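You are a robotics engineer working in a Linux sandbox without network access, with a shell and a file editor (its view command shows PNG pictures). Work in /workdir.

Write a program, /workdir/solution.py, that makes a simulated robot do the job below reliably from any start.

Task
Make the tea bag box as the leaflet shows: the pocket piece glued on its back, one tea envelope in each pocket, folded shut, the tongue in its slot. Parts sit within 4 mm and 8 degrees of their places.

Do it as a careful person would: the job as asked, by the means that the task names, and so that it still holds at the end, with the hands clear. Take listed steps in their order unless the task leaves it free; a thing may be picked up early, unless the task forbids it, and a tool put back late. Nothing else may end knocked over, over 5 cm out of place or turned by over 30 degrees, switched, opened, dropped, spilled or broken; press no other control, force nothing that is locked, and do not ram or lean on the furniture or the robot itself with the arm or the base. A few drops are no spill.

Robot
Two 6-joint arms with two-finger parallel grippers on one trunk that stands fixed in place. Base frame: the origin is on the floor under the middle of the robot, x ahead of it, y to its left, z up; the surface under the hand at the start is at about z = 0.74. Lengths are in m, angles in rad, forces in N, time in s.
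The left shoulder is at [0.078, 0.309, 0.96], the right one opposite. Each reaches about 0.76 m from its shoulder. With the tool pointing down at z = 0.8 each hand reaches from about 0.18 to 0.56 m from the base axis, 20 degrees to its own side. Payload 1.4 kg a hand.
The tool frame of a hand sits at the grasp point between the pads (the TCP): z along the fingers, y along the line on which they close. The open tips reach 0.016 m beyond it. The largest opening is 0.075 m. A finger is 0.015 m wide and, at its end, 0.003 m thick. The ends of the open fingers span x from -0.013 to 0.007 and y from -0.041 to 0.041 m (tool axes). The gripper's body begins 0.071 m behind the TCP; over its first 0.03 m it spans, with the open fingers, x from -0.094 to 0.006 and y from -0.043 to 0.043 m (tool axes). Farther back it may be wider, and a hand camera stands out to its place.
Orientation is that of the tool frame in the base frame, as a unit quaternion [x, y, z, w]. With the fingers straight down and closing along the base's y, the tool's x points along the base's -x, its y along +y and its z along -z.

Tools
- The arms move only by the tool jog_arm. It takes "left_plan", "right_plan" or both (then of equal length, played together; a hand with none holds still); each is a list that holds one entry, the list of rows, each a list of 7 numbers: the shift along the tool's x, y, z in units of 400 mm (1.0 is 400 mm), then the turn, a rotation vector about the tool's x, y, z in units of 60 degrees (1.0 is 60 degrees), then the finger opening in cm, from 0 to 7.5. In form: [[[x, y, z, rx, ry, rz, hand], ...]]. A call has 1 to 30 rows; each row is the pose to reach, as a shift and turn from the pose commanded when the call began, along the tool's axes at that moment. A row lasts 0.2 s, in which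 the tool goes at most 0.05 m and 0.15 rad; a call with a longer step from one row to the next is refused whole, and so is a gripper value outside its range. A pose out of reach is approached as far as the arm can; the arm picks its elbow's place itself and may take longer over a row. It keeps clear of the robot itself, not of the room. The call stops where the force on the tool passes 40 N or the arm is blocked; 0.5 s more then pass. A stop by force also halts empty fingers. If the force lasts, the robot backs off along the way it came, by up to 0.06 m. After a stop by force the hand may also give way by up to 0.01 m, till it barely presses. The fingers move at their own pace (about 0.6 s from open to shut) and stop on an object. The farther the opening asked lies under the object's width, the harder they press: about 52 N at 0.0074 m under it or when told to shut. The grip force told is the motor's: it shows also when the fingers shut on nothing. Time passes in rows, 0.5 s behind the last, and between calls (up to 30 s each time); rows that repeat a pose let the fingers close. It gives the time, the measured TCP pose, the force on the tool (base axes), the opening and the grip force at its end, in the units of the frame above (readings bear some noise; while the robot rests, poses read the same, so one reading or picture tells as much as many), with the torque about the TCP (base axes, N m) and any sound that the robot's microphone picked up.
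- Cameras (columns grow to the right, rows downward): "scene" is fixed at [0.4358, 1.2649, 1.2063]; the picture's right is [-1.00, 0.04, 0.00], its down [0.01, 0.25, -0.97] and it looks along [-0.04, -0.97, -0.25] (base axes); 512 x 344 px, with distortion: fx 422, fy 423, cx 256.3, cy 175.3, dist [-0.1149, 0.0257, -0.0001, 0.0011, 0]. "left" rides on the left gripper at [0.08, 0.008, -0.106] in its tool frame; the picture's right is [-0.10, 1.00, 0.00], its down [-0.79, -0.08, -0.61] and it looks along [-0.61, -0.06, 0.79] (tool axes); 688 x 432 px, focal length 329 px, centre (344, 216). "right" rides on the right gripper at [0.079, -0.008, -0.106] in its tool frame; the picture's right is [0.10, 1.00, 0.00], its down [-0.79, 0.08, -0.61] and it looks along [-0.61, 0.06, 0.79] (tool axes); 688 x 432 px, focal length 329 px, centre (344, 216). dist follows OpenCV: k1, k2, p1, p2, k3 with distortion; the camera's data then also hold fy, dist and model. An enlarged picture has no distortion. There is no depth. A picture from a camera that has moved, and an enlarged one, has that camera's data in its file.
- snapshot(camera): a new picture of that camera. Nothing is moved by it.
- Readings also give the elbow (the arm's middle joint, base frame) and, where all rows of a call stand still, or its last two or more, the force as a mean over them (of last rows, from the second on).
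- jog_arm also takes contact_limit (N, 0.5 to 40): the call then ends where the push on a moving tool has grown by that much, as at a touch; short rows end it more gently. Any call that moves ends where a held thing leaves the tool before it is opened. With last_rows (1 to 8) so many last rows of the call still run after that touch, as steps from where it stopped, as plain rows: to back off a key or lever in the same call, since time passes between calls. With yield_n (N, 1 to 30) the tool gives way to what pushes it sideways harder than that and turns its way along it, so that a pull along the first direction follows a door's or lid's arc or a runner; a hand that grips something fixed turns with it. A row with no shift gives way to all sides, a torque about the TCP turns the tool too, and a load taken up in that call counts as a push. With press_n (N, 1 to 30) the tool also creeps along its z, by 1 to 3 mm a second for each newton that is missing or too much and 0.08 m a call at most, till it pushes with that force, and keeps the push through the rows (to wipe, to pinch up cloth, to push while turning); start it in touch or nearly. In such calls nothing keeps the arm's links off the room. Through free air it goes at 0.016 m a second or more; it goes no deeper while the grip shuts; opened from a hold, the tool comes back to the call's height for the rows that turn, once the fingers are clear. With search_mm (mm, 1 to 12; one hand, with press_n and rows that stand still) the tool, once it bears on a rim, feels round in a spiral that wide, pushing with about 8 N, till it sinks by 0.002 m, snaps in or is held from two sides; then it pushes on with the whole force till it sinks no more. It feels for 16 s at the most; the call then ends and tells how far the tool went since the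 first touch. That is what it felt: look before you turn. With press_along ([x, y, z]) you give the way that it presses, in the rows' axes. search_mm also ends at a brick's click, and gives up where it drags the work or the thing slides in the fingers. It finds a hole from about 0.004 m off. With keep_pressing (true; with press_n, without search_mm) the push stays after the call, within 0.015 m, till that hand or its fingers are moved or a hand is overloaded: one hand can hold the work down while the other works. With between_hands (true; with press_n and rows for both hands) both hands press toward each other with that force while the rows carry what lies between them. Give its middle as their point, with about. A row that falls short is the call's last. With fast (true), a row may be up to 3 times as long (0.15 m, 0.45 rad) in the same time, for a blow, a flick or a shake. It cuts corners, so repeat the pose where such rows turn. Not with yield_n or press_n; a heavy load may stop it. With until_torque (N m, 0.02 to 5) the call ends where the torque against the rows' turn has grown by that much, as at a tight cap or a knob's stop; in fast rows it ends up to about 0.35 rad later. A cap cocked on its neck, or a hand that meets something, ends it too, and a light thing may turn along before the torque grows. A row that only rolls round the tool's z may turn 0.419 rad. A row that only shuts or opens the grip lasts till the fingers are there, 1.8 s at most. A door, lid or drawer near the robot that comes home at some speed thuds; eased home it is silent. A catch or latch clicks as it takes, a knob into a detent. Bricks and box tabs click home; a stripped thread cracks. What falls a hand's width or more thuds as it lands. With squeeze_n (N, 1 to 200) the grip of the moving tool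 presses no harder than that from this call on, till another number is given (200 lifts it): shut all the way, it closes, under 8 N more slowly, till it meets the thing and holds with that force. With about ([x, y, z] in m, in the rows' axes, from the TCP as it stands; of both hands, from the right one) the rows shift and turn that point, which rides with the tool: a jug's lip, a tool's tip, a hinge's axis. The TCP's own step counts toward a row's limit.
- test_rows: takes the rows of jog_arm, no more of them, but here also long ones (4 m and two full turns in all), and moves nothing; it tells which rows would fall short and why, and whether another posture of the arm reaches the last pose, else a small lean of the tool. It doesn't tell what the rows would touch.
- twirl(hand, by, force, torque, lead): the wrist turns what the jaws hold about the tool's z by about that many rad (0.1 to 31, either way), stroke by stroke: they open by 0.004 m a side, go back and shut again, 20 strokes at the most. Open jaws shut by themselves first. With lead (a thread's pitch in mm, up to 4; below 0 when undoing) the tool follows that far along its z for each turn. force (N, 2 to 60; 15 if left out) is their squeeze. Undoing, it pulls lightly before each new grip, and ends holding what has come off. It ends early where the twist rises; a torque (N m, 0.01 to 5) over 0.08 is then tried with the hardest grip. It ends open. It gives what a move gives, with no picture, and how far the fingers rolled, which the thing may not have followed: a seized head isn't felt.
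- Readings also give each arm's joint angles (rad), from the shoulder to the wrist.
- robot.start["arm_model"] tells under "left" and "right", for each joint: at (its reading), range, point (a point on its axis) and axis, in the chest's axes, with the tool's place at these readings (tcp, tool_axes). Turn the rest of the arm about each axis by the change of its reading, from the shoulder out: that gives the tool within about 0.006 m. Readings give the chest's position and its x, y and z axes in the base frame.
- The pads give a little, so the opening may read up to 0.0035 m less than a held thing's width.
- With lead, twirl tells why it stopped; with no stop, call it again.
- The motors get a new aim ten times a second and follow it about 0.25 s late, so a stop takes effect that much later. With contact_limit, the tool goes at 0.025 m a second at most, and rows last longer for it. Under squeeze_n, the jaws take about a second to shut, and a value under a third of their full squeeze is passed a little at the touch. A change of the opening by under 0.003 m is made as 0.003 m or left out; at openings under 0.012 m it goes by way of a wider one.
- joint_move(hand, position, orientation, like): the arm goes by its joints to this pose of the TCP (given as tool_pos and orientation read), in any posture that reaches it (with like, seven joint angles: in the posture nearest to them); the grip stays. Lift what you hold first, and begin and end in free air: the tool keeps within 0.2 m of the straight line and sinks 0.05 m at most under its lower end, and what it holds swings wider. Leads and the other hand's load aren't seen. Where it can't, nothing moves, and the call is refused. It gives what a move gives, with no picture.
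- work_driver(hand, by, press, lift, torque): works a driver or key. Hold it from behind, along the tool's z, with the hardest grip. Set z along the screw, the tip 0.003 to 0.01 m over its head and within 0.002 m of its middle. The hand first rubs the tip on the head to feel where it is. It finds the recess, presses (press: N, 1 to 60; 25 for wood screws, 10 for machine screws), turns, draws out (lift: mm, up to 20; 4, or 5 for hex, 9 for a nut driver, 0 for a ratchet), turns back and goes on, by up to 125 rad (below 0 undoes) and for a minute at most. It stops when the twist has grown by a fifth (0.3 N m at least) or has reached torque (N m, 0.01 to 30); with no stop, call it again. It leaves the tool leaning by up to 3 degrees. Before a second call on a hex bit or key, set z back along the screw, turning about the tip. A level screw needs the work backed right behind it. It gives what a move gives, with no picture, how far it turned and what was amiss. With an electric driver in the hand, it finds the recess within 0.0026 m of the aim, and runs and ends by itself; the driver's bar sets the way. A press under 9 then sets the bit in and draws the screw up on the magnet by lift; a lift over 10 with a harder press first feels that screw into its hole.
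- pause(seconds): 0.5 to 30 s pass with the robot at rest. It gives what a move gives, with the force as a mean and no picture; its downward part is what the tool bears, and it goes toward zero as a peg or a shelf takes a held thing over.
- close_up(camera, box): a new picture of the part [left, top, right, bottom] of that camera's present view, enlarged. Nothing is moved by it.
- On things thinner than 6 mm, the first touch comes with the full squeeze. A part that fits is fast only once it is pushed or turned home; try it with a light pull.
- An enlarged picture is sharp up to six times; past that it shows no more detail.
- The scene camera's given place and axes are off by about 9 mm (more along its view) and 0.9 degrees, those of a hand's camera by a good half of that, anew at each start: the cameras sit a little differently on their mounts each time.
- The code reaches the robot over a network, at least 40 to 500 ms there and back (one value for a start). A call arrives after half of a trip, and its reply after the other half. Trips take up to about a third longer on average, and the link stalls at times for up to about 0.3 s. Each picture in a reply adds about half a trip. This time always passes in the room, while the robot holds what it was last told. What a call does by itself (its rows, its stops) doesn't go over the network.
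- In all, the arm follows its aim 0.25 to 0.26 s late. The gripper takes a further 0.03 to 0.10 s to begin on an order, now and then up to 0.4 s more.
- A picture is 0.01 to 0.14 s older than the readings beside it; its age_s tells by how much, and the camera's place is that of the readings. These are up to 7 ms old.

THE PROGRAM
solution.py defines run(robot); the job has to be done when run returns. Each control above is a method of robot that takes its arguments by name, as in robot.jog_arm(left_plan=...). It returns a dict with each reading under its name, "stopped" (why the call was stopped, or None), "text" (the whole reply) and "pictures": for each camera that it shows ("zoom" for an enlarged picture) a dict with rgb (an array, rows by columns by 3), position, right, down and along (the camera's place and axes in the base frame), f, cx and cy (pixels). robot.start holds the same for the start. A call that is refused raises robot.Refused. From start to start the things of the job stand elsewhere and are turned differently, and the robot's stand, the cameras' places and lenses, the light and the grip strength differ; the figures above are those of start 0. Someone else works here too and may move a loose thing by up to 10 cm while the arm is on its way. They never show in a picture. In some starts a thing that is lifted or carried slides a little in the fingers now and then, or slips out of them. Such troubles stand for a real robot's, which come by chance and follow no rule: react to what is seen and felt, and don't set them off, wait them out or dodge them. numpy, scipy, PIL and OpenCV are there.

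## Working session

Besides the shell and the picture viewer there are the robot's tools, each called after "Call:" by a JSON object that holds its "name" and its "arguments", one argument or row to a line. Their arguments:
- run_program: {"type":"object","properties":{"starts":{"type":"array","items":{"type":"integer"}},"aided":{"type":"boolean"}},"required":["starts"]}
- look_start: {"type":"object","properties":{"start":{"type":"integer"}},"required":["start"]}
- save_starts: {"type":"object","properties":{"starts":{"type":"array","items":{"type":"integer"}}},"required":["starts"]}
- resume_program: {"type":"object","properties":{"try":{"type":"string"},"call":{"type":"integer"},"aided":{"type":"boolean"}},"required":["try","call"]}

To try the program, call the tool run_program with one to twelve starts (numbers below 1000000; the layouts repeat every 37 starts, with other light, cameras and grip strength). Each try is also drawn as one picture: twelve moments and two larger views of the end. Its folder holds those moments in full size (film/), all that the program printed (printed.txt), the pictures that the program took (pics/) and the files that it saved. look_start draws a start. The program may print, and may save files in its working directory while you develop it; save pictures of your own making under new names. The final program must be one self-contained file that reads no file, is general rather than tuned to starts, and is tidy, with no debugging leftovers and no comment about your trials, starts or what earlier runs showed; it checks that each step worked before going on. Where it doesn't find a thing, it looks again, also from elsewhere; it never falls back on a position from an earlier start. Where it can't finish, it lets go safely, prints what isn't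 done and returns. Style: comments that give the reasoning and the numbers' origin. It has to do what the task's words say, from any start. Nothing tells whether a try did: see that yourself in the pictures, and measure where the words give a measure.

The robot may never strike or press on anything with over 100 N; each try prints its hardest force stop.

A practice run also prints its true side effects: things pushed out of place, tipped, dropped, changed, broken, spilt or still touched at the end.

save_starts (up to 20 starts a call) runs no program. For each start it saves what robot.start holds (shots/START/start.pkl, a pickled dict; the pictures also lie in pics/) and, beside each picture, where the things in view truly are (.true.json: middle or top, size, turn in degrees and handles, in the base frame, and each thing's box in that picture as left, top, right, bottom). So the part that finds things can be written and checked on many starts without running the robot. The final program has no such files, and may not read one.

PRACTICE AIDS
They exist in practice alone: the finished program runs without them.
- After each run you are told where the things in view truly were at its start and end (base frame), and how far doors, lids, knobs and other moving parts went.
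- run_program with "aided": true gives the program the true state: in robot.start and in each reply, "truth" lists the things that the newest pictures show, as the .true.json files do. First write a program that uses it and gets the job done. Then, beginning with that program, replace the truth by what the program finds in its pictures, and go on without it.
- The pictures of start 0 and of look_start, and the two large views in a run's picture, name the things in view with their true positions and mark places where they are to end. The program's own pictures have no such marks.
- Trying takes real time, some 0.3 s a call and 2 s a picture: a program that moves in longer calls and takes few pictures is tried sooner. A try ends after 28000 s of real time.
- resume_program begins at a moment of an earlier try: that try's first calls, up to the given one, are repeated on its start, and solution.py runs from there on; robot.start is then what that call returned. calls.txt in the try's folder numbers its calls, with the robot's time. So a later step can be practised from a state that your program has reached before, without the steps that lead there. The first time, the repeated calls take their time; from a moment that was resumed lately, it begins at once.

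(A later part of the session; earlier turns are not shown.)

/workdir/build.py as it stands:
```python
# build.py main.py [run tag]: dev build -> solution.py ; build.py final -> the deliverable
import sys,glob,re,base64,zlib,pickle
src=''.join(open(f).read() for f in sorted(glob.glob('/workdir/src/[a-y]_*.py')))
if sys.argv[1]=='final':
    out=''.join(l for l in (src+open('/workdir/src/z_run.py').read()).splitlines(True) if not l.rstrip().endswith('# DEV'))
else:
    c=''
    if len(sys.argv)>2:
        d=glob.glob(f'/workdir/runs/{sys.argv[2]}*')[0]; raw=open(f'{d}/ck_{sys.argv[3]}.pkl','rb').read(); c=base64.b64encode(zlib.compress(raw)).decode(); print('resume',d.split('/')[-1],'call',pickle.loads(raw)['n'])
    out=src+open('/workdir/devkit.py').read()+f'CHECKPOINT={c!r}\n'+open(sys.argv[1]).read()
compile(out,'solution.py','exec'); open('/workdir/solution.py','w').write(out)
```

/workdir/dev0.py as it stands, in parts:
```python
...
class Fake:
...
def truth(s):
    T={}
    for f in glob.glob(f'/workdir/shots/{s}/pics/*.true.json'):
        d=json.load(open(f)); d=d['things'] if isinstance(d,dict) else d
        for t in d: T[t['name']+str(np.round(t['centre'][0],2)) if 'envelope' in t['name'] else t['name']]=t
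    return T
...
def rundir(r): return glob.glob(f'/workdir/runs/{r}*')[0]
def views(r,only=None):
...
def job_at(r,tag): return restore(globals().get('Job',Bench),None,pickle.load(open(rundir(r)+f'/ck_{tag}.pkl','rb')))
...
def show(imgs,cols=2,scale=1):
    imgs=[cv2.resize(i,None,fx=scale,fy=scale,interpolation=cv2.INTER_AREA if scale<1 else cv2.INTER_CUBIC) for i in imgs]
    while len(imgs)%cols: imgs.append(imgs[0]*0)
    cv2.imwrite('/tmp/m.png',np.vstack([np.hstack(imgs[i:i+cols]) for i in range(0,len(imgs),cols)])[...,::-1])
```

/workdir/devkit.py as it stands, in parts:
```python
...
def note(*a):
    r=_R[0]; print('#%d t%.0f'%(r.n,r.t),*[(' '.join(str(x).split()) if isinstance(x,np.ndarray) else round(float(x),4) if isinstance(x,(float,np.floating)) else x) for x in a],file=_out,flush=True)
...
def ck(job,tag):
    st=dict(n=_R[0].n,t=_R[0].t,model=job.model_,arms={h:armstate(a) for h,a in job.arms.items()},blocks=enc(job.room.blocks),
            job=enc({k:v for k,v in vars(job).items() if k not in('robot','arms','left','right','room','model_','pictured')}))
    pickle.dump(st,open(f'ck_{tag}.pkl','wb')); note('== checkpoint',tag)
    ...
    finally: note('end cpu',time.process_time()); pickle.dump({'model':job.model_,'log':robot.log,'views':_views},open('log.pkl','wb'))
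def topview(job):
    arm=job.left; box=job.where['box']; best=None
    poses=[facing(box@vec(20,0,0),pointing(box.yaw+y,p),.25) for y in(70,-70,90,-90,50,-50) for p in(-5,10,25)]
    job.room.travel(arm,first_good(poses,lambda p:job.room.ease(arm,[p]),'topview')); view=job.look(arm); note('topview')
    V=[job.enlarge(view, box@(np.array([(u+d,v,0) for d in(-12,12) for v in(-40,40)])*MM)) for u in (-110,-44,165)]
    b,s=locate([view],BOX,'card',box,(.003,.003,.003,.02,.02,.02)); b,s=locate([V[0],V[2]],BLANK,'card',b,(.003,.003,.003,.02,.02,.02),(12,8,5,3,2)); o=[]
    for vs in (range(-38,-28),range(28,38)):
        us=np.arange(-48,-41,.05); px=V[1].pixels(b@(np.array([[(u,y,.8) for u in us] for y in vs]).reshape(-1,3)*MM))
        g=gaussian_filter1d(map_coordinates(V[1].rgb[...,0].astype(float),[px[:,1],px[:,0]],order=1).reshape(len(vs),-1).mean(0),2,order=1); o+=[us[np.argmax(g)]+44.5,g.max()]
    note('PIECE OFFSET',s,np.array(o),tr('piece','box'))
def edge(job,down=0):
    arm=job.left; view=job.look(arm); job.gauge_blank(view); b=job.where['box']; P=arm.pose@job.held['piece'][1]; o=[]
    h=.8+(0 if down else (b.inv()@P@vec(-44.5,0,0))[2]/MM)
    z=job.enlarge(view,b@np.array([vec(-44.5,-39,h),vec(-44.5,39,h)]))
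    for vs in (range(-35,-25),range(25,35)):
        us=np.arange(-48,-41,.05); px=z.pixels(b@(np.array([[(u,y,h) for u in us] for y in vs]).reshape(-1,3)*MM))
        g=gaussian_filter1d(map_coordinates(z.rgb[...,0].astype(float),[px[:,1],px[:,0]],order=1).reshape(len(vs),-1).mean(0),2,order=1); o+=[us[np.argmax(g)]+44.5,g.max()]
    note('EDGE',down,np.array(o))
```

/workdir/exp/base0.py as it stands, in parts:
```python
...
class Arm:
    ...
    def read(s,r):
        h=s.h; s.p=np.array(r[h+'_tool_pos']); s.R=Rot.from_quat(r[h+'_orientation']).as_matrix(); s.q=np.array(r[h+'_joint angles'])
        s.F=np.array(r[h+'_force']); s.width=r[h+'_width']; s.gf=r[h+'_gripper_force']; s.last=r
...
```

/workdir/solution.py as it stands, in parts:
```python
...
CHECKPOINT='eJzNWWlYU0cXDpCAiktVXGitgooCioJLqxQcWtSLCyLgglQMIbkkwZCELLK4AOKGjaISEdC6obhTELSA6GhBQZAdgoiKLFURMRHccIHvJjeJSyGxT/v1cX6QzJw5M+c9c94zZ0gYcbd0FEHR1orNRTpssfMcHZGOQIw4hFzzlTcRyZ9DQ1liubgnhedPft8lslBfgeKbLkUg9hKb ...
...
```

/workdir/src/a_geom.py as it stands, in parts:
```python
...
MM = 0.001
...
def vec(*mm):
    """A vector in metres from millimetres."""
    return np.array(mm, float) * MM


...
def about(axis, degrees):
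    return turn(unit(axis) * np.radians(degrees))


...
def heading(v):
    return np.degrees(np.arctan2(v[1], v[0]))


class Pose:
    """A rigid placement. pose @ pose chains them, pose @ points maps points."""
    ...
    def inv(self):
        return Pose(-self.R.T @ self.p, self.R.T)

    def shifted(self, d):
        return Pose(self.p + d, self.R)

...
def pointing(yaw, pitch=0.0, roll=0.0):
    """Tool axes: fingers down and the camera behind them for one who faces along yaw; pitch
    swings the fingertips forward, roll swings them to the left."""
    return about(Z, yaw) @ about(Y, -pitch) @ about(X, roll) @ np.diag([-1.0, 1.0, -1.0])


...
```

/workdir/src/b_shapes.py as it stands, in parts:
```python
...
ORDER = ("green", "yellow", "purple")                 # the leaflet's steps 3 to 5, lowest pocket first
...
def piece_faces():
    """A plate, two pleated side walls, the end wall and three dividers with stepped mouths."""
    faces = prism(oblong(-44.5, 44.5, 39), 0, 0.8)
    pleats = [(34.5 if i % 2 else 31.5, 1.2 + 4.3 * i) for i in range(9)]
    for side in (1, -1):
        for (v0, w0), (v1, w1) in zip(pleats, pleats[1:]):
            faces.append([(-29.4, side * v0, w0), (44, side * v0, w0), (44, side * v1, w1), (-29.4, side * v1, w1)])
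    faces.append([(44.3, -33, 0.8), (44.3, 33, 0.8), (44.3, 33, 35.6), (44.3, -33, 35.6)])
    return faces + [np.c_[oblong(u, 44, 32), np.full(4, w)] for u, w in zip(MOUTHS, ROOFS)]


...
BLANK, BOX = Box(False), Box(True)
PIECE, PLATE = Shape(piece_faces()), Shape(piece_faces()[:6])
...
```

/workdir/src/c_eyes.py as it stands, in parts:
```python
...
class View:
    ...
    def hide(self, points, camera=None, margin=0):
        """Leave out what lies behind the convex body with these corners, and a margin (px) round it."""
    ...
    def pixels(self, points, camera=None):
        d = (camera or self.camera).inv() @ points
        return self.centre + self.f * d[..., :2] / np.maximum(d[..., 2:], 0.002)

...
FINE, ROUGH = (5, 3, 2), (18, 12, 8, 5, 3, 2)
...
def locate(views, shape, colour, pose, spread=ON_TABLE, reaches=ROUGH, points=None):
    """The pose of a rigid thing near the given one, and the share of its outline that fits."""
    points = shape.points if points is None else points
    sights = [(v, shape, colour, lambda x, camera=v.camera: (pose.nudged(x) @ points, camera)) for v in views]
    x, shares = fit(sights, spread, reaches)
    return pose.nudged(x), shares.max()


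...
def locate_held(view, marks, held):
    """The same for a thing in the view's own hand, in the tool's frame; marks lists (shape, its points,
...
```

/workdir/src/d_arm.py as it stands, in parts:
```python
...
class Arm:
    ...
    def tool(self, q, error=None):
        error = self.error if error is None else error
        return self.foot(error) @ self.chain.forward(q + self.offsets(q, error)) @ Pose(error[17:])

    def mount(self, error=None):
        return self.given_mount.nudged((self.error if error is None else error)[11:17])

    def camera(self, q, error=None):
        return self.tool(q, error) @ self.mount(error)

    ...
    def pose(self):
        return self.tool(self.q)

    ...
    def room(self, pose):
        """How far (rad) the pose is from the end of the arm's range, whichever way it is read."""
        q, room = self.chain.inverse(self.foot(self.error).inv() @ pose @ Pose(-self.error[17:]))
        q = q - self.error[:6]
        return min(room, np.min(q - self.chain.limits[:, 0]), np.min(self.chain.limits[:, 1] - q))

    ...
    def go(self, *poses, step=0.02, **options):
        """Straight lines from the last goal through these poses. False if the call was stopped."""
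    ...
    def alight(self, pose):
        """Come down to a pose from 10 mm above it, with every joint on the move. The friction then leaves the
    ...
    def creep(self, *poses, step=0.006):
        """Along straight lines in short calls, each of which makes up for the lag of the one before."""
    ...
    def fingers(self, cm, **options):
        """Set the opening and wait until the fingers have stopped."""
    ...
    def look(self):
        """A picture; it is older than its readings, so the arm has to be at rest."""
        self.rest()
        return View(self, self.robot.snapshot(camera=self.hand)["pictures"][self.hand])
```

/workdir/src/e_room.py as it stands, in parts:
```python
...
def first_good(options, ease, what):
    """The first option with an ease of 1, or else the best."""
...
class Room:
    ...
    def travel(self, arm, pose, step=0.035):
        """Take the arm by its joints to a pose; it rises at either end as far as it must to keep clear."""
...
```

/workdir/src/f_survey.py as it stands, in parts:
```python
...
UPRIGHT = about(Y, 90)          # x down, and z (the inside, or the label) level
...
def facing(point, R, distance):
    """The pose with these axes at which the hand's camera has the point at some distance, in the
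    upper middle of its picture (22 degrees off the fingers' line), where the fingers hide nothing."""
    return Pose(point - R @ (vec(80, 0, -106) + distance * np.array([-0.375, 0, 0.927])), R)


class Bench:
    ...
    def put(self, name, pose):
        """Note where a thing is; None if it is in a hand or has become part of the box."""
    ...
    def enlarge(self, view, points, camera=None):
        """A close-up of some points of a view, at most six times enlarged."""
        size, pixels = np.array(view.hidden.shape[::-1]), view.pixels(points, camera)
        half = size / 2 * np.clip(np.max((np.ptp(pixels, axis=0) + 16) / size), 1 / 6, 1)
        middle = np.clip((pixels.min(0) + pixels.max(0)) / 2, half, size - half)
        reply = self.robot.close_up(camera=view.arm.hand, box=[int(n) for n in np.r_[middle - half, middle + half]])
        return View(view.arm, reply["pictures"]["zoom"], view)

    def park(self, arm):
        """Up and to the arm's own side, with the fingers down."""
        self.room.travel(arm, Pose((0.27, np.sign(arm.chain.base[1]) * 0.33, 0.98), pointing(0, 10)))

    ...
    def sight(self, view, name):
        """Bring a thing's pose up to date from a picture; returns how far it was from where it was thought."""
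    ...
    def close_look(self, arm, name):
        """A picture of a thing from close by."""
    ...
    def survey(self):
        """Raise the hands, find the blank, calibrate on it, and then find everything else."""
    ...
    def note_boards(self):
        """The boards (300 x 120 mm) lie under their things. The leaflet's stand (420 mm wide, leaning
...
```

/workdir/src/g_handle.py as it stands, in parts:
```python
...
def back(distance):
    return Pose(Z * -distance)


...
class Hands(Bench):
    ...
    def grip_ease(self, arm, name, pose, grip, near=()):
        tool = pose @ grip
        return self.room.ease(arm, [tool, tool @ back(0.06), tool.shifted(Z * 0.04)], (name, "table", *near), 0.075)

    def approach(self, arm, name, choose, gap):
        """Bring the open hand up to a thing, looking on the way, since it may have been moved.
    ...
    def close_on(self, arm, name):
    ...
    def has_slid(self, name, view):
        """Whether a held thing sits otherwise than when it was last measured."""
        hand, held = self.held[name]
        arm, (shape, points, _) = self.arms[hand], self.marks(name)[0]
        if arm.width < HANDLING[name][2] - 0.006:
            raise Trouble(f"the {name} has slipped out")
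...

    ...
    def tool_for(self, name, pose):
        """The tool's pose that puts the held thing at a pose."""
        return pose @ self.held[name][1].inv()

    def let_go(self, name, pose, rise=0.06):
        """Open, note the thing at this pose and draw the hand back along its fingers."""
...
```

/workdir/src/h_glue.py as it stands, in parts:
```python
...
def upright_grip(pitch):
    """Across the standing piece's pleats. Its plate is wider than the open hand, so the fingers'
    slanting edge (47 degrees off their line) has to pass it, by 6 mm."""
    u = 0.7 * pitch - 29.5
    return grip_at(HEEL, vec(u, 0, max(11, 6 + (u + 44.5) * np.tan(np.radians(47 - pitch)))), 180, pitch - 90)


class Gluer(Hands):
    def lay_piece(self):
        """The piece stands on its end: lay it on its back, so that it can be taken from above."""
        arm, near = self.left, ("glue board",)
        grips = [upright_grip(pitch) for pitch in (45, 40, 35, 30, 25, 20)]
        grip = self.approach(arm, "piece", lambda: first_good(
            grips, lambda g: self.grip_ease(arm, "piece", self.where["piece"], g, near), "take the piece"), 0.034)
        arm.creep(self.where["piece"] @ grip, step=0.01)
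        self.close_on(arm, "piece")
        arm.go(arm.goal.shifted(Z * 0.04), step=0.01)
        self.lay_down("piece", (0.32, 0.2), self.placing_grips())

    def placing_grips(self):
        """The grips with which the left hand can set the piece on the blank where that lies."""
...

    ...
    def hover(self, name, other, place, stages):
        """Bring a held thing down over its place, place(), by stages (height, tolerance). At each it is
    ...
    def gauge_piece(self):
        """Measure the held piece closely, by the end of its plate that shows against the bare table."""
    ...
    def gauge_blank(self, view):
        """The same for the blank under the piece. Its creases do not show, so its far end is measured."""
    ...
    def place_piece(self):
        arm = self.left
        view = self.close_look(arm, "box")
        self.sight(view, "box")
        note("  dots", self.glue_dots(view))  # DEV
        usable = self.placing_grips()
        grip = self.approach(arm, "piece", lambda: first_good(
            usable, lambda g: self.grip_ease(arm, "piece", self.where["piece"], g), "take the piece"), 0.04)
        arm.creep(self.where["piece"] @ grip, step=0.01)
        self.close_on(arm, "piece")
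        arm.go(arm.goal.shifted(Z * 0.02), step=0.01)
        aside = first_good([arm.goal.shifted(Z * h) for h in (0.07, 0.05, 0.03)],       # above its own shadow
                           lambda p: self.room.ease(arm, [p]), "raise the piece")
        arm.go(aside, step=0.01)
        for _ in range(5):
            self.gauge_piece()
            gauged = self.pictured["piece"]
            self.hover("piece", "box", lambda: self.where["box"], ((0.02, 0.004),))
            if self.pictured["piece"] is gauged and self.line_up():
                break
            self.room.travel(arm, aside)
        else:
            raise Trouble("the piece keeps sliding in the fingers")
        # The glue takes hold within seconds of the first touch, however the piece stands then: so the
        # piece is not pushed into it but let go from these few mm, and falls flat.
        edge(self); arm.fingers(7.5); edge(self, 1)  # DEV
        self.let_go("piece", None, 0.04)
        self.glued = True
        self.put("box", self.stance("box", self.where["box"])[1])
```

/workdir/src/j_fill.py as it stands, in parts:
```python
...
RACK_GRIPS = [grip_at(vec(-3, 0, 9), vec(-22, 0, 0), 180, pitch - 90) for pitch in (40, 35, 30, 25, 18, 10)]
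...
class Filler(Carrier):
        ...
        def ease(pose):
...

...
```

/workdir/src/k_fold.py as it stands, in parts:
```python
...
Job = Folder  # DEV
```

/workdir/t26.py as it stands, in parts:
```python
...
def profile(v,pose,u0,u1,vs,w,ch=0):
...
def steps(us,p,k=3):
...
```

```bash
cd /workdir && cat > t29.py <<'E'
exec(open("t26.py").read().split("if __name__")[0])
V=views('057',range(404,421)); job=job_at('057','piece'); box=job.where['box']; print(list(V))
def across(v,b,u0,u1,ch,w=0):
    o=[]
    for s in(-1,1):
        vs=np.arange(38,42,.02); P=np.array([[(u,s*y,w) for y in vs] for u in np.linspace(u0,u1,30)])*MM; px=v.pixels(b@P.reshape(-1,3))
        g=gaussian_filter1d(map_coordinates(v.rgb[...,ch].astype(float),[px[:,1],px[:,0]],order=1).reshape(30,-1).mean(0),4,order=1); o.append(vs[np.argmin(g)])
    return np.round(o,2)
b,s=locate([V[417]],BOX,'card',box,(.003,.003,.003,.02,.02,.02)); b,s=locate([V[418],V[420]],BLANK,'card',b,(.003,.003,.003,.02,.02,.02),(12,8,5,3,2))
print('top cam',b.inv()@V[417].camera.p/MM)
print('top widths',across(V[420],b,150,170,2),across(V[418],b,-108,-98,2),across(V[419],b,-56,-48,2))
print('end',steps(*profile(V[420],b,170,176,range(-30,30),0,2),1),'flap',steps(*profile(V[418],b,-119,-113,range(18,30),0,2),1),'slot',steps(*profile(V[420],b,141,150,range(-12,12),0,2),3))
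print('plate',steps(*profile(V[419],b,-48,-41,range(-30,30),.8,0),2))
held=job_at('057','piece').pictured if 0 else None
P=Pose(box.p,box.R)
def past(v):
    v=copy.copy(v); v.hidden=v.hidden.copy(); v.hide(box@PIECE.points,None,5); return v
b,s=locate([past(V[409]),past(V[410])],BLANK,'card',box,[.003]*3+[.015]*3,ROUGH[1:]); print(s,b.inv()@V[409].camera.p/MM)
print('hover widths',across(V[410],b,140,170,2),across(V[411],b,-56,-47,2))
print('end',steps(*profile(V[410],b,168,178,range(-30,30),0,2),1),'slot',steps(*profile(V[410],b,141,150,range(-12,12),0,2),3),'plate',steps(*profile(V[411],b,-48,-41,range(-30,30),.8,0),2))
E
python3 t29.py
```

```text
[404, 405, 406, 409, 410, 411, 417, 418, 419, 420]
top cam [ -8.04 -73.54 242.57]
top widths [40.16 39.58] [38.   40.04] [40.16 39.86]
end 172.95(-3.8) flap -115.95(+5.4) slot 143.50(-4.5) 146.95(-6.2) 147.80(+11.2)
plate -46.45(-0.5) -45.20(+3.9)
1.0 [-92.93   6.33 123.35]
hover widths [39.98 39.98] [39.96 39.96]
end 173.00(-3.9) slot 143.30(-7.6) 144.90(-6.1) 147.60(+12.2) plate -46.10(-7.8) -45.70(+16.1)
```

```bash
cd /workdir && cat >> t29.py <<'E'
def edge_line(v,b,h):
    o=[]
    for vs in(range(-36,-26),range(26,36)): o.append(steps(*profile(v,b,-49,-41,vs,h,0),2))
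    return o
def sides(v,b,h,u0,u1):
    o=[]
    for s in(-1,1):
        vs=np.arange(36,43,.02); P=np.array([[(u,s*y,h) for y in vs] for u in np.linspace(u0,u1,30)])*MM; px=v.pixels(b@P.reshape(-1,3))
        o.append(steps(vs,gaussian_filter1d(map_coordinates(v.rgb[...,2].astype(float),[px[:,1],px[:,0]],order=1).reshape(30,-1).mean(0),3)*3,2))
    return o
print('after',edge_line(V[411],b,.8),sides(V[411],b,.8,-44,-38))
b0,s=locate([past(V[404]),past(V[405])],BLANK,'card',box,[.003]*3+[.015]*3,ROUGH[1:])
def past2(v):
    v=copy.copy(v); v.hidden=v.hidden.copy(); v.hide(box.shifted(Z*.007)@PIECE.points,None,5); return v
b0,s=locate([past2(V[404]),past2(V[405])],BLANK,'card',box,[.003]*3+[.015]*3,ROUGH[1:]); print(s,b0.inv()@V[404].camera.p/MM, across(V[406],b0,-56,-50,2))
for h in(7,8,9): print('before',h,edge_line(V[406],b0,h),sides(V[406],b0,h,-44,-38))
show([V[406].rgb,V[411].rgb],2,1)
E
python3 t29.py | tail -5
```

```text
after ['-46.10(-5.9) -45.70(+15.4)', '-46.05(-8.7) -45.70(+17.2)'] ['39.64(-6.4) 42.76(-1.3)', '39.72(-7.7) 41.74(-4.6)']
1.0 [-94.07   4.21 123.61] [39.98 39.94]
before 7 ['-45.15(+1.4) -44.70(+12.8)', '-45.15(+2.9) -44.70(+15.6)'] ['39.26(-4.8) 42.66(-1.2)', '39.30(-8.9) 42.14(-4.1)']
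before 8 ['-45.65(+1.2) -45.10(+12.5)', '-46.85(-2.4) -45.10(+16.1)'] ['38.88(-4.6) 42.72(-1.3)', '39.00(-9.0) 41.78(-4.2)']
before 9 ['-46.05(+0.8) -45.55(+12.6)', '-47.25(-2.3) -45.50(+15.8)'] ['38.50(-4.6) 42.36(-1.3)', '38.68(-9.1) 41.44(-4.2)']
```

```bash
cd /workdir && python3 - <<'E'
exec(open('/workdir/dev0.py').read())
V=views('057',(406,411))
def crop(v,x,y): return cv2.resize(v.rgb[y-35:y+35,x-45:x+45],None,fx=4,fy=4,interpolation=cv2.INTER_CUBIC)
job=job_at('057','piece'); b=job.where['box']; o=[]
for n,h in((406,8),(411,.8)):
    for s in(-1,1):
        x,y=V[n].pixels(b@vec(-44.5,s*39,h)).astype(int); o.append(crop(V[n],int(np.clip(x,45,643)),y))
show([np.clip(i*1.5,0,255).astype(np.uint8) for i in o],4,1)
E
```

```text
(no output)
```

View /tmp/m.png

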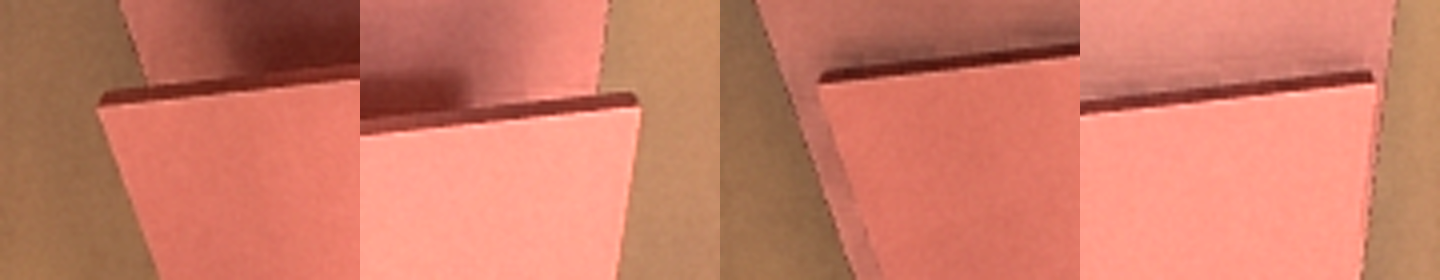

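```bash
cd /workdir && sed -i 's/prism(oblong(-44.5, 44.5, 39), 0, 0.8)/prism(oblong(-44.5, 44.5, 39), 0, 1.2)/' src/b_shapes.py && sed -i 's/h=.8+(0 if down/h=1.2+(0 if down/; s/(u,y,.8) for u in us/(u,y,1.2) for u in us/' devkit.py && sed -i "s/    note('EDGE',down,np.array(o))/    return np.array(o[::2])/" devkit.py && cat > m3.py <<'E'
def main(job):
    self=job; arm=job.left
    self.sight(self.close_look(arm, "box"), "box")
    usable = self.placing_grips()
    grip = self.approach(arm, "piece", lambda: first_good(usable, lambda g: self.grip_ease(arm, "piece", self.where["piece"], g), "take the piece"), 0.04)
    arm.creep(self.where["piece"] @ grip, step=0.01)
    self.close_on(arm, "piece"); aside=arm.goal.shifted(Z*.08); arm.go(arm.goal.shifted(Z*.02))
    for h,sq,cm,du in ((7,8,7.5,0),(7,8,7.5,0),(4,8,7.5,0),(4,8,7.5,0),(7,3,7.5,0),(7,30,7.5,0),(7,8,7.1,0),(7,8,7.5,8),(7,8,7.5,0),(7,8,7.5,-16),(7,8,7.5,0)):
        self.room.travel(arm,aside); self.gauge_piece(); self.hover("piece","box",lambda:self.where["box"],((.02,.004),))
        for k in range(3):
            arm.alight(self.tool_for("piece", self.where["box"].shifted(Z*h*MM)))
            if k==0: self.gauge_blank(self.look(arm))
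        if sq!=8: arm.fingers(0,squeeze_n=sq)
        a=edge(job); P=self.where['box'].inv()@arm.pose@self.held['piece'][1]; p0=self.where['box'].inv()@arm.pose.p; f=arm.squeeze
        arm.fingers(cm); b=edge(job,1); p1=self.where['box'].inv()@arm.pose.p
        note('DROP',h,sq,f,cm,'grip u',self.held['piece'][1].inv().p[0]/MM,P,a,'shift',b-a,'arm',(p1-p0)/MM)
        arm.fingers(7.5); arm.creep(arm.goal.shifted(Z*-h*MM+self.where['box'].R@vec(du,0,0))); self.where['piece']=self.where['box']; self.close_on(arm,'piece'); arm.go(arm.goal.shifted(Z*.02))
E
python3 build.py m3.py 056_start0 laid
```

```text
resume 056_start0 call 209
```

Call:
{"name": "resume_program", "arguments": {
  "try": "056_start0",
  "call": 209
}}

```text
start 0: the program ran to its end; ended at 567 s after 230 calls; force stops 0; side effects: cozy pockets broken; cozy pockets is still touched; picture: runs/058_start0/film.png
truly, at the start (base frame, m): tea bag box middle [0.435, 0.03, 0.741], turned 63.0 degrees; pleated pocket piece middle [0.379, 0.334, 0.792], turned -93.0 degrees; tea envelope middle [0.486, -0.25, 0.782], turned -110.0 degrees; tea envelope middle [0.318, -0.187, 0.782], turned -110.0 degrees; tea envelope middle [0.402, -0.218, 0.782], turned -110.0 degrees; sachet board middle [0.402, -0.218, 0.753], turned -110.0 degrees; tea bag box bottom middle [0.493, 0.001, 0.741], turned to 0.0 degrees (shut 90.0, open 0.0); tea bag box top middle [0.376, 0.06, 0.741], turned to 0.0 degrees (shut 90.0, open 0.0); craft glue middle [0.521, 0.326, 0.814], turned -93.0 degrees; glue board middle [0.436, 0.331, 0.765], turned -93.0 degrees; tea bag box front middle [0.549, -0.028, 0.741], turned to 0.0 degrees (shut 90.0, open 0.0); tea bag box flap middle [0.345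, 0.075, 0.741], turned to 0.0 degrees (shut 90.0, open 0.0); tea bag box tongue middle [0.327, 0.084, 0.741], turned to 0.0 degrees (shut 90.0, open 0.0); tea towel middle [0.576, 0.567, 0.761], its own corners [[0.457, 0.638, 0.747], [0.457, 0.482, 0.759], [0.693, 0.496, 0.747], [0.693, 0.637, 0.747]], 32% lying open; linen tray middle [0.575, 0.565, 0.76], turned -90.0 degrees; leaflet middle [0.764, -0.067, 0.873], turned -110.0 degrees
truly, at the end (base frame, m): tea bag box middle [0.435, 0.03, 0.741], turned 63.0 degrees; pleated pocket piece middle [0.435, 0.031, 0.759], turned 63.0 degrees; tea envelope middle [0.486, -0.25, 0.782], turned -110.0 degrees; tea envelope middle [0.318, -0.187, 0.782], turned -110.0 degrees; tea envelope middle [0.402, -0.218, 0.782], turned -110.0 degrees; tea bag box bottom middle [0.493, 0.001, 0.741], turned to 0.1 degrees (shut 90.0, open 0.0); tea bag box top middle [0.376, 0.06, 0.741], turned to 0.2 degrees (shut 90.0, open 0.0); tea bag box front middle [0.549, -0.027, 0.741], turned to -0.0 degrees (shut 90.0, open 0.0); tea bag box flap middle [0.345, 0.075, 0.741], turned to 0.0 degrees (shut 90.0, open 0.0); sachet board middle [0.402, -0.218, 0.753], turned -110.0 degrees; glue board middle [0.436, 0.331, 0.765], turned -93.0 degrees; craft glue middle [0.521, 0.326, 0.814], turned -93.0 degrees; leaflet middle [0.764, -0.067, 0.873], turned -110.0 degrees
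truly, parts that move: tea bag box bottom turns from 90 (shut) to 0 (open) degrees: 0 at the start, 0 to 0.2 on the way, 0.1 at the end; tea bag box top turns from 90 (shut) to 0 (open) degrees: 0 at the start, 0 to 0.2 on the way, 0.2 at the end; tea bag box front turns from 90 (shut) to 0 (open) degrees: 0 at the start, 0 to 0 on the way, -0 at the end; tea bag box flap turns from 90 (shut) to 0 (open) degrees: 0 at the start, 0 to 0 on the way, 0 at the end; tea bag box tongue turns from 90 (shut) to 0 (open) degrees: 0 at the start, 0 to 0 on the way, -0 at the end
```

```bash
cd /workdir && ./o | grep "DROP\|Trouble\|gauge\|end" | cut -d' ' -f3-
```

```text
  gauge [0.95 0.8 ] [ 0.03 -0.03 0.25] [ 0.37 -0.33 0.09]
DROP 7 8 9.8 7.5 grip u 8.4585 ([-0.2 -0.2  6.6] mm, [ 0.1 -0.1  0.2] deg) [-0.35 -0.6 ] shift [-0.95 -1.25] arm [-0.12 0.1 -0.14]
  gauge [0.94 0.73] [0.01 0.07 0.37] [ 0.38 -0.26 0.04]
DROP 7 8 8.2 7.5 grip u 9.5057 ([0.1 1.3 7.2] mm, [ 0.3 -0.1  0.3] deg) [-0.45 -0.75] shift [-0.35 -0.8 ] arm [ 1.08 -0.52 0.36]
  gauge [0.95 0.74] [-0.11 -0.06 0.39] [ 0.44 -0.42 0.22]
DROP 4 8 9.9 7.5 grip u 10.9172 ([ 0.6 -0.   3.6] mm, [0.3 0.2 0.2] deg) [ 0.1 -0.25] shift [-0.65 -0.9 ] arm [-1.84 0.93 -3.02]
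  gauge [0.99 0.79] [-0.2 0.02 0.39] [ 0.04 -0.32 -0.01]
DROP 4 8 8.0 7.5 grip u 10.604 ([0.1 0.  4.2] mm, [ 0.2 -0.1  0.3] deg) [-0.65 -1. ] shift [-0.5 -0.6] arm [-0.12 0.25 -0.13]
  gauge [0.95 0.81] [-0.21 0.07 0.53] [ 0.1 -0.28 0.03]
DROP 7 3 6.1 7.5 grip u 11.9222 ([0.1 1.2 6.9] mm, [ 0.2 -0.1  0.1] deg) [-0.6 -0.65] shift [-0.4 -0.6] arm [ 0.87 -0.23 -0.5 ]
  gauge [0.94 0.8 ] [-0.19 0.01 0.47] [ 0.01 -0.33 0.02]
DROP 7 30 26.4 7.5 grip u 13.0858 ([0.5 0.1 7.7] mm, [-0.1  0.   0. ] deg) [-0.15 -0.4 ] shift [-0.75 -0.6 ] arm [-0.13 0.11 0.01]
fingers have missed the piece
end cpu 6.6192
```

```bash
cd /workdir
python3 - <<'E'
s=open('devkit.py').read()
i=s.index('def topview'); j=s.index('def edge(')
s=s[:i]+'''def topview(job,arm=None):
    arm=arm or job.left; box=job.where['box']; c=box@vec(-82,0,0); ahead=heading(c-arm.chain.base)
    poses=[facing(c,pointing(ahead+y,p),d) for d in(.2,.23) for p in(-20,-10,0,10,20) for y in(0,20,-20,40,-40,60,-60,80,-80)]
    poses=sorted(poses,key=lambda p:np.linalg.norm((box.inv()@(p@arm.mount()).p-vec(-100,0,200))*(1,.6,.5)))
    job.room.travel(arm,first_good(poses,lambda p:job.room.ease(arm,[p]),'topview')); view=job.look(arm)
    z=job.enlarge(view, box@(np.array([(u,v,0) for u in(-127,-40) for v in(-42,42)])*MM))
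    b,s=locate([view],BOX,'card',box,(.003,.003,.003,.02,.02,.02)); z.hide(b@PIECE.points,None,3); b,s=locate([z],BLANK,'card',b,(.003,.003,.003,.02,.02,.02),(12,8,5,3,2)); o=[]
    for vs in (range(-35,-25),range(25,35)):
        us=np.arange(-48,-41,.05); px=z.pixels(b@(np.array([[(u,y,1.2) for u in us] for y in vs]).reshape(-1,3)*MM))
        g=gaussian_filter1d(map_coordinates(z.rgb[...,0].astype(float),[px[:,1],px[:,0]],order=1).reshape(len(vs),-1).mean(0),2,order=1); o+=[us[np.argmax(g)]+44.5,g.max()]
    note('PIECE OFFSET',round(s,2),'cam',b.inv()@view.camera.p/MM,'u',(o[0]+o[2])/2,'yaw',np.degrees((o[0]-o[2])/60),np.array(o[1::2]))
'''+s[j:]
open('devkit.py','w').write(s)
s=open('src/h_glue.py').read()
s=s.replace('        edge(self); arm.fingers(7.5); edge(self, 1)  # DEV\n','')
open('src/h_glue.py','w').write(s)
E
cat > m3.py <<'E'
def main(job):
    self=job; arm=job.left
    if not CHECKPOINT:
        job.survey(); ck(job,'cal'); job.park(job.right); job.lay_piece(); ck(job,'laid')
    self.sight(self.close_look(arm, "box"), "box")
    usable = self.placing_grips()
    grip = self.approach(arm, "piece", lambda: first_good(usable, lambda g: self.grip_ease(arm, "piece", self.where["piece"], g), "take the piece"), 0.04)
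    arm.creep(self.where["piece"] @ grip, step=0.01)
    self.close_on(arm, "piece"); aside=arm.goal.shifted(Z*.08); arm.go(arm.goal.shifted(Z*.02)); note('GRIP',grip)
    for i in range(4):
        self.room.travel(arm,aside); self.gauge_piece(); self.hover("piece","box",lambda:self.where["box"],((.02,.004),))
        for k in range(4):
            arm.alight(self.tool_for("piece", self.where["box"].shifted(Z*7*MM)))
            if k==0: self.gauge_blank(self.look(arm))
        self.gauge_blank(self.look(arm)); P=self.where['box'].inv()@arm.pose@self.held['piece'][1]; box=self.where['box']
        arm.fingers(7.5); note('DROP',P,edge(job,1) if grip.R[0,0]<0 else '')
        self.let_go('piece',None,.04); topview(job)
        if i==3: break
        self.room.travel(arm,box@grip@back(.05)); arm.creep(box@grip,step=.01); self.where['piece']=box; self.close_on(arm,'piece'); arm.go(arm.goal.shifted(Z*.02))
E
python3 build.py m3.py
```

```text
(no output)
```

Call:
{"name": "run_program", "arguments": {
  "starts": [7,17]
}}

```text
start 7: the program ran to its end; ended at 217 s after 122 calls; force stops 0; side effects: none; picture: runs/059_start7/film.png
truly, at the start (base frame, m): tea bag box middle [0.365, -0.049, 0.741], turned -110.0 degrees; pleated pocket piece middle [0.269, 0.248, 0.792], turned -85.0 degrees; tea envelope middle [0.422, -0.286, 0.782], turned -89.0 degrees; tea envelope middle [0.332, -0.288, 0.782], turned -89.0 degrees; tea bag box front middle [0.244, -0.004, 0.741], turned to 0.0 degrees (shut 90.0, open 0.0); tea bag box bottom middle [0.304, -0.026, 0.741], turned to 0.0 degrees (shut 90.0, open 0.0); sachet board middle [0.332, -0.288, 0.753], turned -89.0 degrees; tea bag box top middle [0.427, -0.071, 0.741], turned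 to 0.0 degrees (shut 90.0, open 0.0); craft glue middle [0.411, 0.26, 0.814], turned -85.0 degrees; tea bag box flap middle [0.459, -0.083, 0.741], turned to 0.0 degrees (shut 90.0, open 0.0); glue board middle [0.327, 0.253, 0.765], turned -85.0 degrees; tea bag box tongue middle [0.477, -0.09, 0.741], turned to 0.0 degrees (shut 90.0, open 0.0); leaflet middle [0.701, -0.085, 0.873], turned -96.0 degrees
truly, at the end (base frame, m): tea bag box middle [0.365, -0.049, 0.741], turned -110.0 degrees; pleated pocket piece middle [0.269, 0.248, 0.792], turned -85.0 degrees; tea envelope middle [0.422, -0.286, 0.782], turned -89.0 degrees; tea envelope middle [0.242, -0.29, 0.782], turned -89.0 degrees; tea envelope middle [0.332, -0.288, 0.782], turned -89.0 degrees; craft glue middle [0.411, 0.26, 0.814], turned -85.0 degrees; glue board middle [0.327, 0.253, 0.765], turned -85.0 degrees; sachet board middle [0.332, -0.288, 0.753], turned -89.0 degrees; tea towel middle [0.526, 0.517, 0.761], its own corners [[0.407, 0.588, 0.747], [0.407, 0.432, 0.759], [0.643, 0.446, 0.747], [0.643, 0.587, 0.747]], 32% lying open; linen tray middle [0.525, 0.515, 0.76], turned -90.0 degrees; tea bag box bottom middle [0.304, -0.026, 0.741], turned to 0.0 degrees (shut 90.0, open 0.0); tea bag box front middle [0.244, -0.004, 0.741], turned to 0.0 degrees (shut 90.0, open 0.0); tea bag box top middle [0.427, -0.071, 0.741], turned to 0.0 degrees (shut 90.0, open 0.0); tea bag box flap middle [0.459, -0.083, 0.741], turned to 0.0 degrees (shut 90.0, open 0.0); tea bag box tongue middle [0.477, -0.09, 0.741], turned to 0.0 degrees (shut 90.0, open 0.0)
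truly, parts that move: tea bag box front turns from 90 (shut) to 0 (open) degrees: 0 at the start, 0 to 0 on the way, 0 at the end; tea bag box bottom turns from 90 (shut) to 0 (open) degrees: 0 at the start, 0 to 0 on the way, 0 at the end; tea bag box top turns from 90 (shut) to 0 (open) degrees: 0 at the start, 0 to 0 on the way, 0 at the end; tea bag box flap turns from 90 (shut) to 0 (open) degrees: 0 at the start, 0 to 0 on the way, 0 at the end; tea bag box tongue turns from 90 (shut) to 0 (open) degrees: 0 at the start, 0 to 0 on the way, 0 at the end

start 17: the program ran to its end; ended at 452 s after 337 calls; force stops 0; side effects: none; picture: runs/059_start17/film.png
truly, at the start (base frame, m): tea bag box middle [0.406, 0.016, 0.741], turned 3.0 degrees; pleated pocket piece middle [0.347, 0.267, 0.792], turned -91.0 degrees; tea envelope middle [0.516, -0.241, 0.782], turned -88.0 degrees; tea envelope middle [0.336, -0.246, 0.782], turned -88.0 degrees; tea envelope middle [0.426, -0.244, 0.782], turned -88.0 degrees; tea bag box top middle [0.403, 0.082, 0.741], turned to 0.0 degrees (shut 90.0, open 0.0); tea bag box flap middle [0.402, 0.117, 0.741], turned to 0.0 degrees (shut 90.0, open 0.0); tea bag box tongue middle [0.401, 0.136, 0.741], turned to 0.0 degrees (shut 90.0, open 0.0); sachet board middle [0.426, -0.244, 0.753], turned -88.0 degrees; tea bag box bottom middle [0.409, -0.049, 0.741], turned to 0.0 degrees (shut 90.0, open 0.0); craft glue middle [0.49, 0.265, 0.814], turned -91.0 degrees; tea bag box front middle [0.412, -0.112, 0.741], turned to 0.0 degrees (shut 90.0, open 0.0); glue board middle [0.405, 0.266, 0.765], turned -91.0 degrees
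truly, at the end (base frame, m): tea bag box middle [0.408, 0.016, 0.741], turned 3.0 degrees; pleated pocket piece middle [0.407, 0.017, 0.759], turned 3.0 degrees; tea envelope middle [0.516, -0.241, 0.782], turned -88.0 degrees; tea envelope middle [0.336, -0.246, 0.782], turned -88.0 degrees; tea envelope middle [0.426, -0.244, 0.782], turned -88.0 degrees; tea bag box top middle [0.405, 0.082, 0.741], turned to 0.2 degrees (shut 90.0, open 0.0); tea bag box flap middle [0.403, 0.116, 0.741], turned to -0.0 degrees (shut 90.0, open 0.0); tea bag box tongue middle [0.402, 0.136, 0.741], turned to -0.0 degrees (shut 90.0, open 0.0); tea bag box bottom middle [0.411, -0.049, 0.741], turned to 0.0 degrees (shut 90.0, open 0.0); tea bag box front middle [0.414, -0.112, 0.741], turned to -0.0 degrees (shut 90.0, open 0.0); glue board middle [0.405, 0.266, 0.765], turned -91.0 degrees; craft glue middle [0.49, 0.265, 0.814], turned -91.0 degrees; sachet board middle [0.426, -0.244, 0.753], turned -88.0 degrees; leaflet middle [0.774, -0.086, 0.873], turned -90.0 degrees
truly, parts that move: tea bag box top turns from 90 (shut) to 0 (open) degrees: 0 at the start, 0 to 0.2 on the way, 0.2 at the end; tea bag box flap turns from 90 (shut) to 0 (open) degrees: 0 at the start, 0 to 0 on the way, -0 at the end; tea bag box tongue turns from 90 (shut) to 0 (open) degrees: 0 at the start, 0 to 0 on the way, -0 at the end; tea bag box bottom turns from 90 (shut) to 0 (open) degrees: 0 at the start, 0 to 0.1 on the way, 0 at the end; tea bag box front turns from 90 (shut) to 0 (open) degrees: 0 at the start, 0 to 0 on the way, -0 at the end
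```

```bash
cd /workdir && for d in $(ls runs | tail -2); do ./o $d | grep "runs\|DROP\|Trouble\|Error\|OFFSET\|GRIP\|end\|gauge" ; done
```

```text
/workdir/runs/059_start17
#162 t236 GRIP ([11.  0. 23.] mm, [  0. 168.   0.] deg)
#167 t240   gauge [0.84 0.69] [ 0.17 0.26 -0.2 ] [ 0.46 0.12 -0.1 ]
#192 t270 DROP ([ 0.4 -0.6  7.2] mm, [ 0.  -0.   0.1] deg) [-1.15 -0.8 ]
#198 t276 PIECE OFFSET 0.85 cam [-92.18 15.38 205.01] u -0.7 yaw 0.0 [2.35 3.41]
#213 t298   gauge [0.87 0.68] [ 0.25 0.18 -0.26] [0.42 0.15 0.02]
#239 t329 DROP ([0.7 0.3 6.9] mm, [ 0.2 -0.1 -0.1] deg) [0.45 0.45]
#245 t335 PIECE OFFSET 0.84 cam [-91.97 13.11 205.58] u 0.775 yaw 0.2387 [2.17 3.15]
#260 t356   gauge [0.83 0.72] [0.04 0.05 0.04] [ 0.28 -0.13 0. ]
#286 t387 DROP ([ 0.6 -1.1  4.9] mm, [ 0.2 -0.1 -0. ] deg) [-0.35 -0.3 ]
#292 t394 PIECE OFFSET 0.85 cam [-91.49 15.86 206.18] u -0.125 yaw 0.3342 [2.61 3.16]
#305 t414   gauge [0.83 0.7 ] [ 0.16 0.18 -0.14] [ 0.45 -0.01 -0.05]
#330 t444 DROP ([-0.7  0.7  7.9] mm, [-0.  -0.3  0.2] deg) [-1.65 -1.65]
#337 t452 PIECE OFFSET 0.84 cam [-93.38 11.37 204.16] u -1.4 yaw 0.191 [2.78 4.02]
#337 t452 end cpu 26.3431
/workdir/runs/059_start7
<run_path>.Trouble: no room to take the piece
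#122 t217 end cpu 19.563
```

```bash
cd /workdir; ./o 059_start7 | tail -12 | cut -c1-150; cat > t28.py <<'E'
exec(open('dev0.py').read())
for r,yaw in(('059_start17',-87),('058',-27)):
    lg=pickle.load(open(rundir(r)+'/log.pkl','rb')); R=about(Z,yaw); prev=None
    for n,name,kw,rep in lg['log']:
        if 'left_tool_pos' not in rep: continue
        if prev and name=='jog_arm' and abs(rep['left_width']-prev['left_width'])>.003 and len(kw['left_plan'][0])==2 and rep['left_width']>.07:
            print(r,n,(np.array(rep['left_tool_pos'])-prev['left_tool_pos'])@R/MM,np.degrees(np.array(rep['left_joint angles'])-prev['left_joint angles'])[[0,1,3,4,5,6]],round(rep['time']-prev['time'],1))
        prev=rep
E
python3 t28.py
```

```text
#103 t189 calibrated ([360.6 -48.8 741.5] mm, [  0.    0.  159.8] deg) [0.6 0.76 1.38] [0.02 0.01 0.19 0.39] [0.01 0.04 0.2 0.09]
#121 t214 == checkpoint cal
#122 t217 CRASH Traceback (most recent call last):
  File "solution.py", line 1997, in run
  File "solution.py", line 2023, in main
  File "solution.py", line 1344, in lay_piece
  File "solution.py", line 1198, in approach
  File "solution.py", line 1344, in <lambda>
  File "solution.py", line 767, in first_good
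<run_path>.Trouble: no room to take the piece

#122 t217 end cpu 19.563
059_start17 135 [ 4.54  0.66 -6.1 ] [ 0.17  0.17 -0.11 -1.78 -0.4   0.  ] 1.3
059_start17 188 [-0.12 -0.29 -1.3 ] [ 0.   -0.06  0.52 -0.46 -0.06 -0.23] 1.9
059_start17 235 [ 0.09 -0.2   0.  ] [ 0.   -0.11  0.    0.    0.11  0.11] 1.9
059_start17 282 [1.17 1.34 1.  ] [-0.11  0.4  -0.97  0.69 -0.29 -0.23] 1.7
059_start17 326 [ 1.12  0.34 -0.1 ] [ 0.11  0.23 -0.29  0.    0.   -0.11] 1.7
058 258 [-0.09 -0.05 -0.2 ] [0. 0. 0. 0. 0. 0.] 2.3
058 291 [ 1.17 -0.53  0.3 ] [ 0.    0.52 -0.97  0.69 -0.11 -0.11] 2.4
058 324 [-1.44  0.84 -2.7 ] [-0.23 -0.11  0.69 -0.63 -0.29 -0.23] 2.3
058 357 [-0.18 -0.09 -0.1 ] [ 0.    0.06  0.    0.    0.   -0.17] 2.1
058 391 [ 0.85  0.32 -0.3 ] [ 0.    0.63 -1.09  0.74 -0.11  0.  ] 2.3
058 429 [-0.09 -0.05  0.1 ] [ 0.   -0.11  0.    0.    0.    0.  ] 2.3
```

```bash
cd /workdir && cat > t30.py <<'E'
exec(open("t26.py").read().split("if __name__")[0])
V=views('059_start17',range(160,340)); print([(n,round(v.zoom,1)) for n,v in V.items() if v.zoom>1])
from scipy.ndimage import shift
job=job_at('059_start17','laid')
held=Pose(vec(11,0,23),pointing(0,12)).inv()
H=locate_held(V[166],[(PIECE,PIECE.points,'card')],held)[0]
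for n,v in V.items():
    if v.zoom==1 and v.opening<.07:
        P=v.arm.tool(v.q)@H; print(n,[steps(*profile(v,P,-50,-39,vs,1.2,0),1) for vs in(range(-35,-25),range(25,35))])
E
python3 t30.py
```

```text
[(167, 2.9), (178, 5.8), (187, 5.8), (191, 5.8), (192, 3.0), (198, 2.0), (213, 2.9), (225, 5.8), (234, 5.8), (238, 5.8), (239, 3.0), (245, 2.0), (260, 3.0), (271, 5.8), (281, 5.8), (285, 5.9), (286, 3.1), (292, 2.0), (305, 2.9), (315, 5.9), (325, 5.9), (329, 5.9), (330, 3.1), (337, 2.0)]
166 ['-44.70(+2.6)', '-44.80(+5.1)']
173 ['-44.95(+5.2)', '-44.85(+6.2)']
177 ['-44.95(+5.8)', '-44.90(+7.0)']
186 ['-44.95(+5.5)', '-44.90(+6.6)']
212 ['-42.85(+2.4)', '-42.40(+4.8)']
220 ['-44.35(+5.2)', '-43.95(+6.9)']
224 ['-44.30(+5.4)', '-43.95(+7.0)']
233 ['-44.25(+5.4)', '-43.95(+7.2)']
259 ['-43.25(+2.0)', '-43.25(+4.2)']
266 ['-43.45(+5.4)', '-43.25(+6.4)']
270 ['-43.45(+5.1)', '-43.25(+6.5)']
280 ['-43.45(+5.2)', '-43.30(+6.7)']
304 ['-42.05(+2.5)', '-42.20(+5.1)']
310 ['-43.75(+5.0)', '-43.65(+6.4)']
314 ['-43.70(+5.4)', '-43.60(+7.0)']
324 ['-43.70(+5.2)', '-43.60(+7.0)']
```

```bash
cd /workdir && cat >> dev0.py <<'E'
def fake(s):
    "a job whose things are where they truly are at start s"
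    st=pickle.load(open(f'/workdir/shots/{s}/start.pkl','rb')); T=truth(s); job=Job(Fake(st))
    def P(t,z,R=np.eye(3),d=0): return Pose((*t['centre'][:2],z),about(Z,t['yaw']+d)@R)
    job.put('box',P(T['tea bag box'],.7415,d=-90))
    g=T['glue board']; G=P(g,.74,d=90); r=T['sachet board']; K=P(r,.74,d=90)
    job.put('piece',G@Pose(vec(-57.6+18,0,52.5),about(Z,180)@UPRIGHT)); job.put('bottle',Pose(G@vec(85,0,20)))
    for n,u in(('green',90),('purple',0),('yellow',-90)): job.put(n,K@Pose(vec(u,0,42),about(Z,180)@UPRIGHT))
    job.note_boards(); return job
E
cat > t31.py <<'E'
exec(open('dev0.py').read())
for s in range(20):
    try: job=fake(s)
    except KeyError as e: print(s,'missing',e); continue
    p=job.where['piece']; a=job.left
    print('%2d'%s,p.p[:2],'%4.0f'%heading(-p.R[:,2]),' '.join('%3.0f'%(10*np.clip(job.grip_ease(a,'piece',p,upright_grip(k),('glue board',)),-1,2)) for k in(45,35,25,20,15,10,5,0)),'| yellow',job.where['yellow'].p[:2],
      ' '.join('%3.0f'%(10*np.clip(max(job.grip_ease(job.right,n,job.where[n],g,("rack", "bars -90", "bars 0", "bars 90")) for g in RACK_GRIPS),-1,2)) for n in ORDER))
E
python3 t31.py
```

```text
 0 [0.4  0.33]   -3   6  17  20  20  20  20  20  20 | yellow [ 0.32 -0.19]  20  20  20
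 1 [0.35 0.34]   -9 -10  -1   9  15  20  20  20  20 | yellow [ 0.29 -0.23]  20  15  20
 2 [0.35 0.3 ]  -20 -10   2  18  20  20  20  20  20 | yellow [ 0.29 -0.23]  20  12  20
 3 [0.45 0.32]   19  15  18  20  20  20  20  20  20 | yellow [ 0.39 -0.19]  20  20  20
 4 [0.38 0.38]  -10  -6   7  20  20  20  20  20  20 | yellow [ 0.34 -0.12]  20  20  20
 5 [0.42 0.27]   -6  14  18  20  20  20  20  20  20 | yellow [ 0.34 -0.24]  20  20  20
 6 [0.47 0.35]   -1  15  18  20  20  20  20  20  20 | yellow [ 0.39 -0.22]  20  20  20
 7 [0.29 0.25]    5  -6 -10 -10  -2   7  16  20  20 | yellow [ 0.24 -0.29]  20   5  20
 8 [0.31 0.25]    9 -10 -10 -10  -2   8  19  20  20 | yellow [ 0.29 -0.26]  20  11  20
 9 [0.34 0.21]   19 -10  -0  10  16  20  20  20  20 | yellow [ 0.3  -0.35]  20  17  20
10 [0.51 0.43]  -26  11  19  20  20  20  20  20  19 | yellow [ 0.45 -0.13]  20  20  20
11 [0.29 0.24]    7  -2 -10 -10  -2   7  16  20  20 | yellow [ 0.23 -0.26]  20   5  20
12 [0.28 0.39]  -14 -10 -10 -10  -2   7  16  20  20 | yellow [ 0.25 -0.17]  20   6  20
13 [0.44 0.31]   16  14  18  20  20  20  20  20  20 | yellow [ 0.4  -0.17]  20  20  20
14 [0.42 0.32]   -5  14  18  20  20  20  20  20  20 | yellow [ 0.35 -0.19]  20  20  20
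15 [0.41 0.33]    1  13  18  20  20  20  20  20  20 | yellow [ 0.39 -0.19]  20  20  20
16 [0.43 0.22]   24  15  18  20  20  20  20  20  20 | yellow [ 0.4  -0.35]  20  20  20
17 [0.37 0.27]   -1 -10   2  19  20  20  20  20  20 | yellow [ 0.34 -0.25]  20  20  20
18 [0.3  0.32]   16  -8 -10 -10  -2   7  17  20  20 | yellow [ 0.23 -0.22]  20   6  20
19 [0.31 0.36]    8  -5 -10 -10  -2   7  17  20  20 | yellow [ 0.24 -0.14]  20   6  20
```

```bash
cd /workdir && python3 - <<'E'
def sub(f,a,b,n=1):
    s=open(f).read(); assert s.count(a)>=1,(f,a); open(f,'w').write(s.replace(a,b,n))
sub('src/h_glue.py',"(45, 40, 35, 30, 25, 20)]","(45, 40, 35, 30, 25, 20, 16, 12, 8)]")
sub('src/h_glue.py',"u = 0.7 * pitch - 29.5","u = max(0.7 * pitch - 29.5, -19.5)")
sub('m3.py','''arm.fingers(7.5); note('DROP',P,edge(job,1) if grip.R[0,0]<0 else '')''','''view=self.look(arm); self.gauge_blank(view); end=44.5*np.sign(grip.R[0,0])
        self.enlarge(view,arm.pose@self.held['piece'][1]@np.array([vec(end,-42,0),vec(end,42,0),vec(end,0,20)])); ck(job,'h%d'%i)
        arm.fingers(7.5); note('DROP',P,self.has_slid('piece',view))''')
sub('m3.py',"        self.gauge_blank(self.look(arm)); P=","        P=")
sub('m3.py',"job.survey(); ck(job,'cal'); job.park","job.survey(); ck(job,'cal')\n    if 1: job.park")
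E
python3 build.py m3.py 059_start7 cal
```

```text
resume 059_start7 call 121
```

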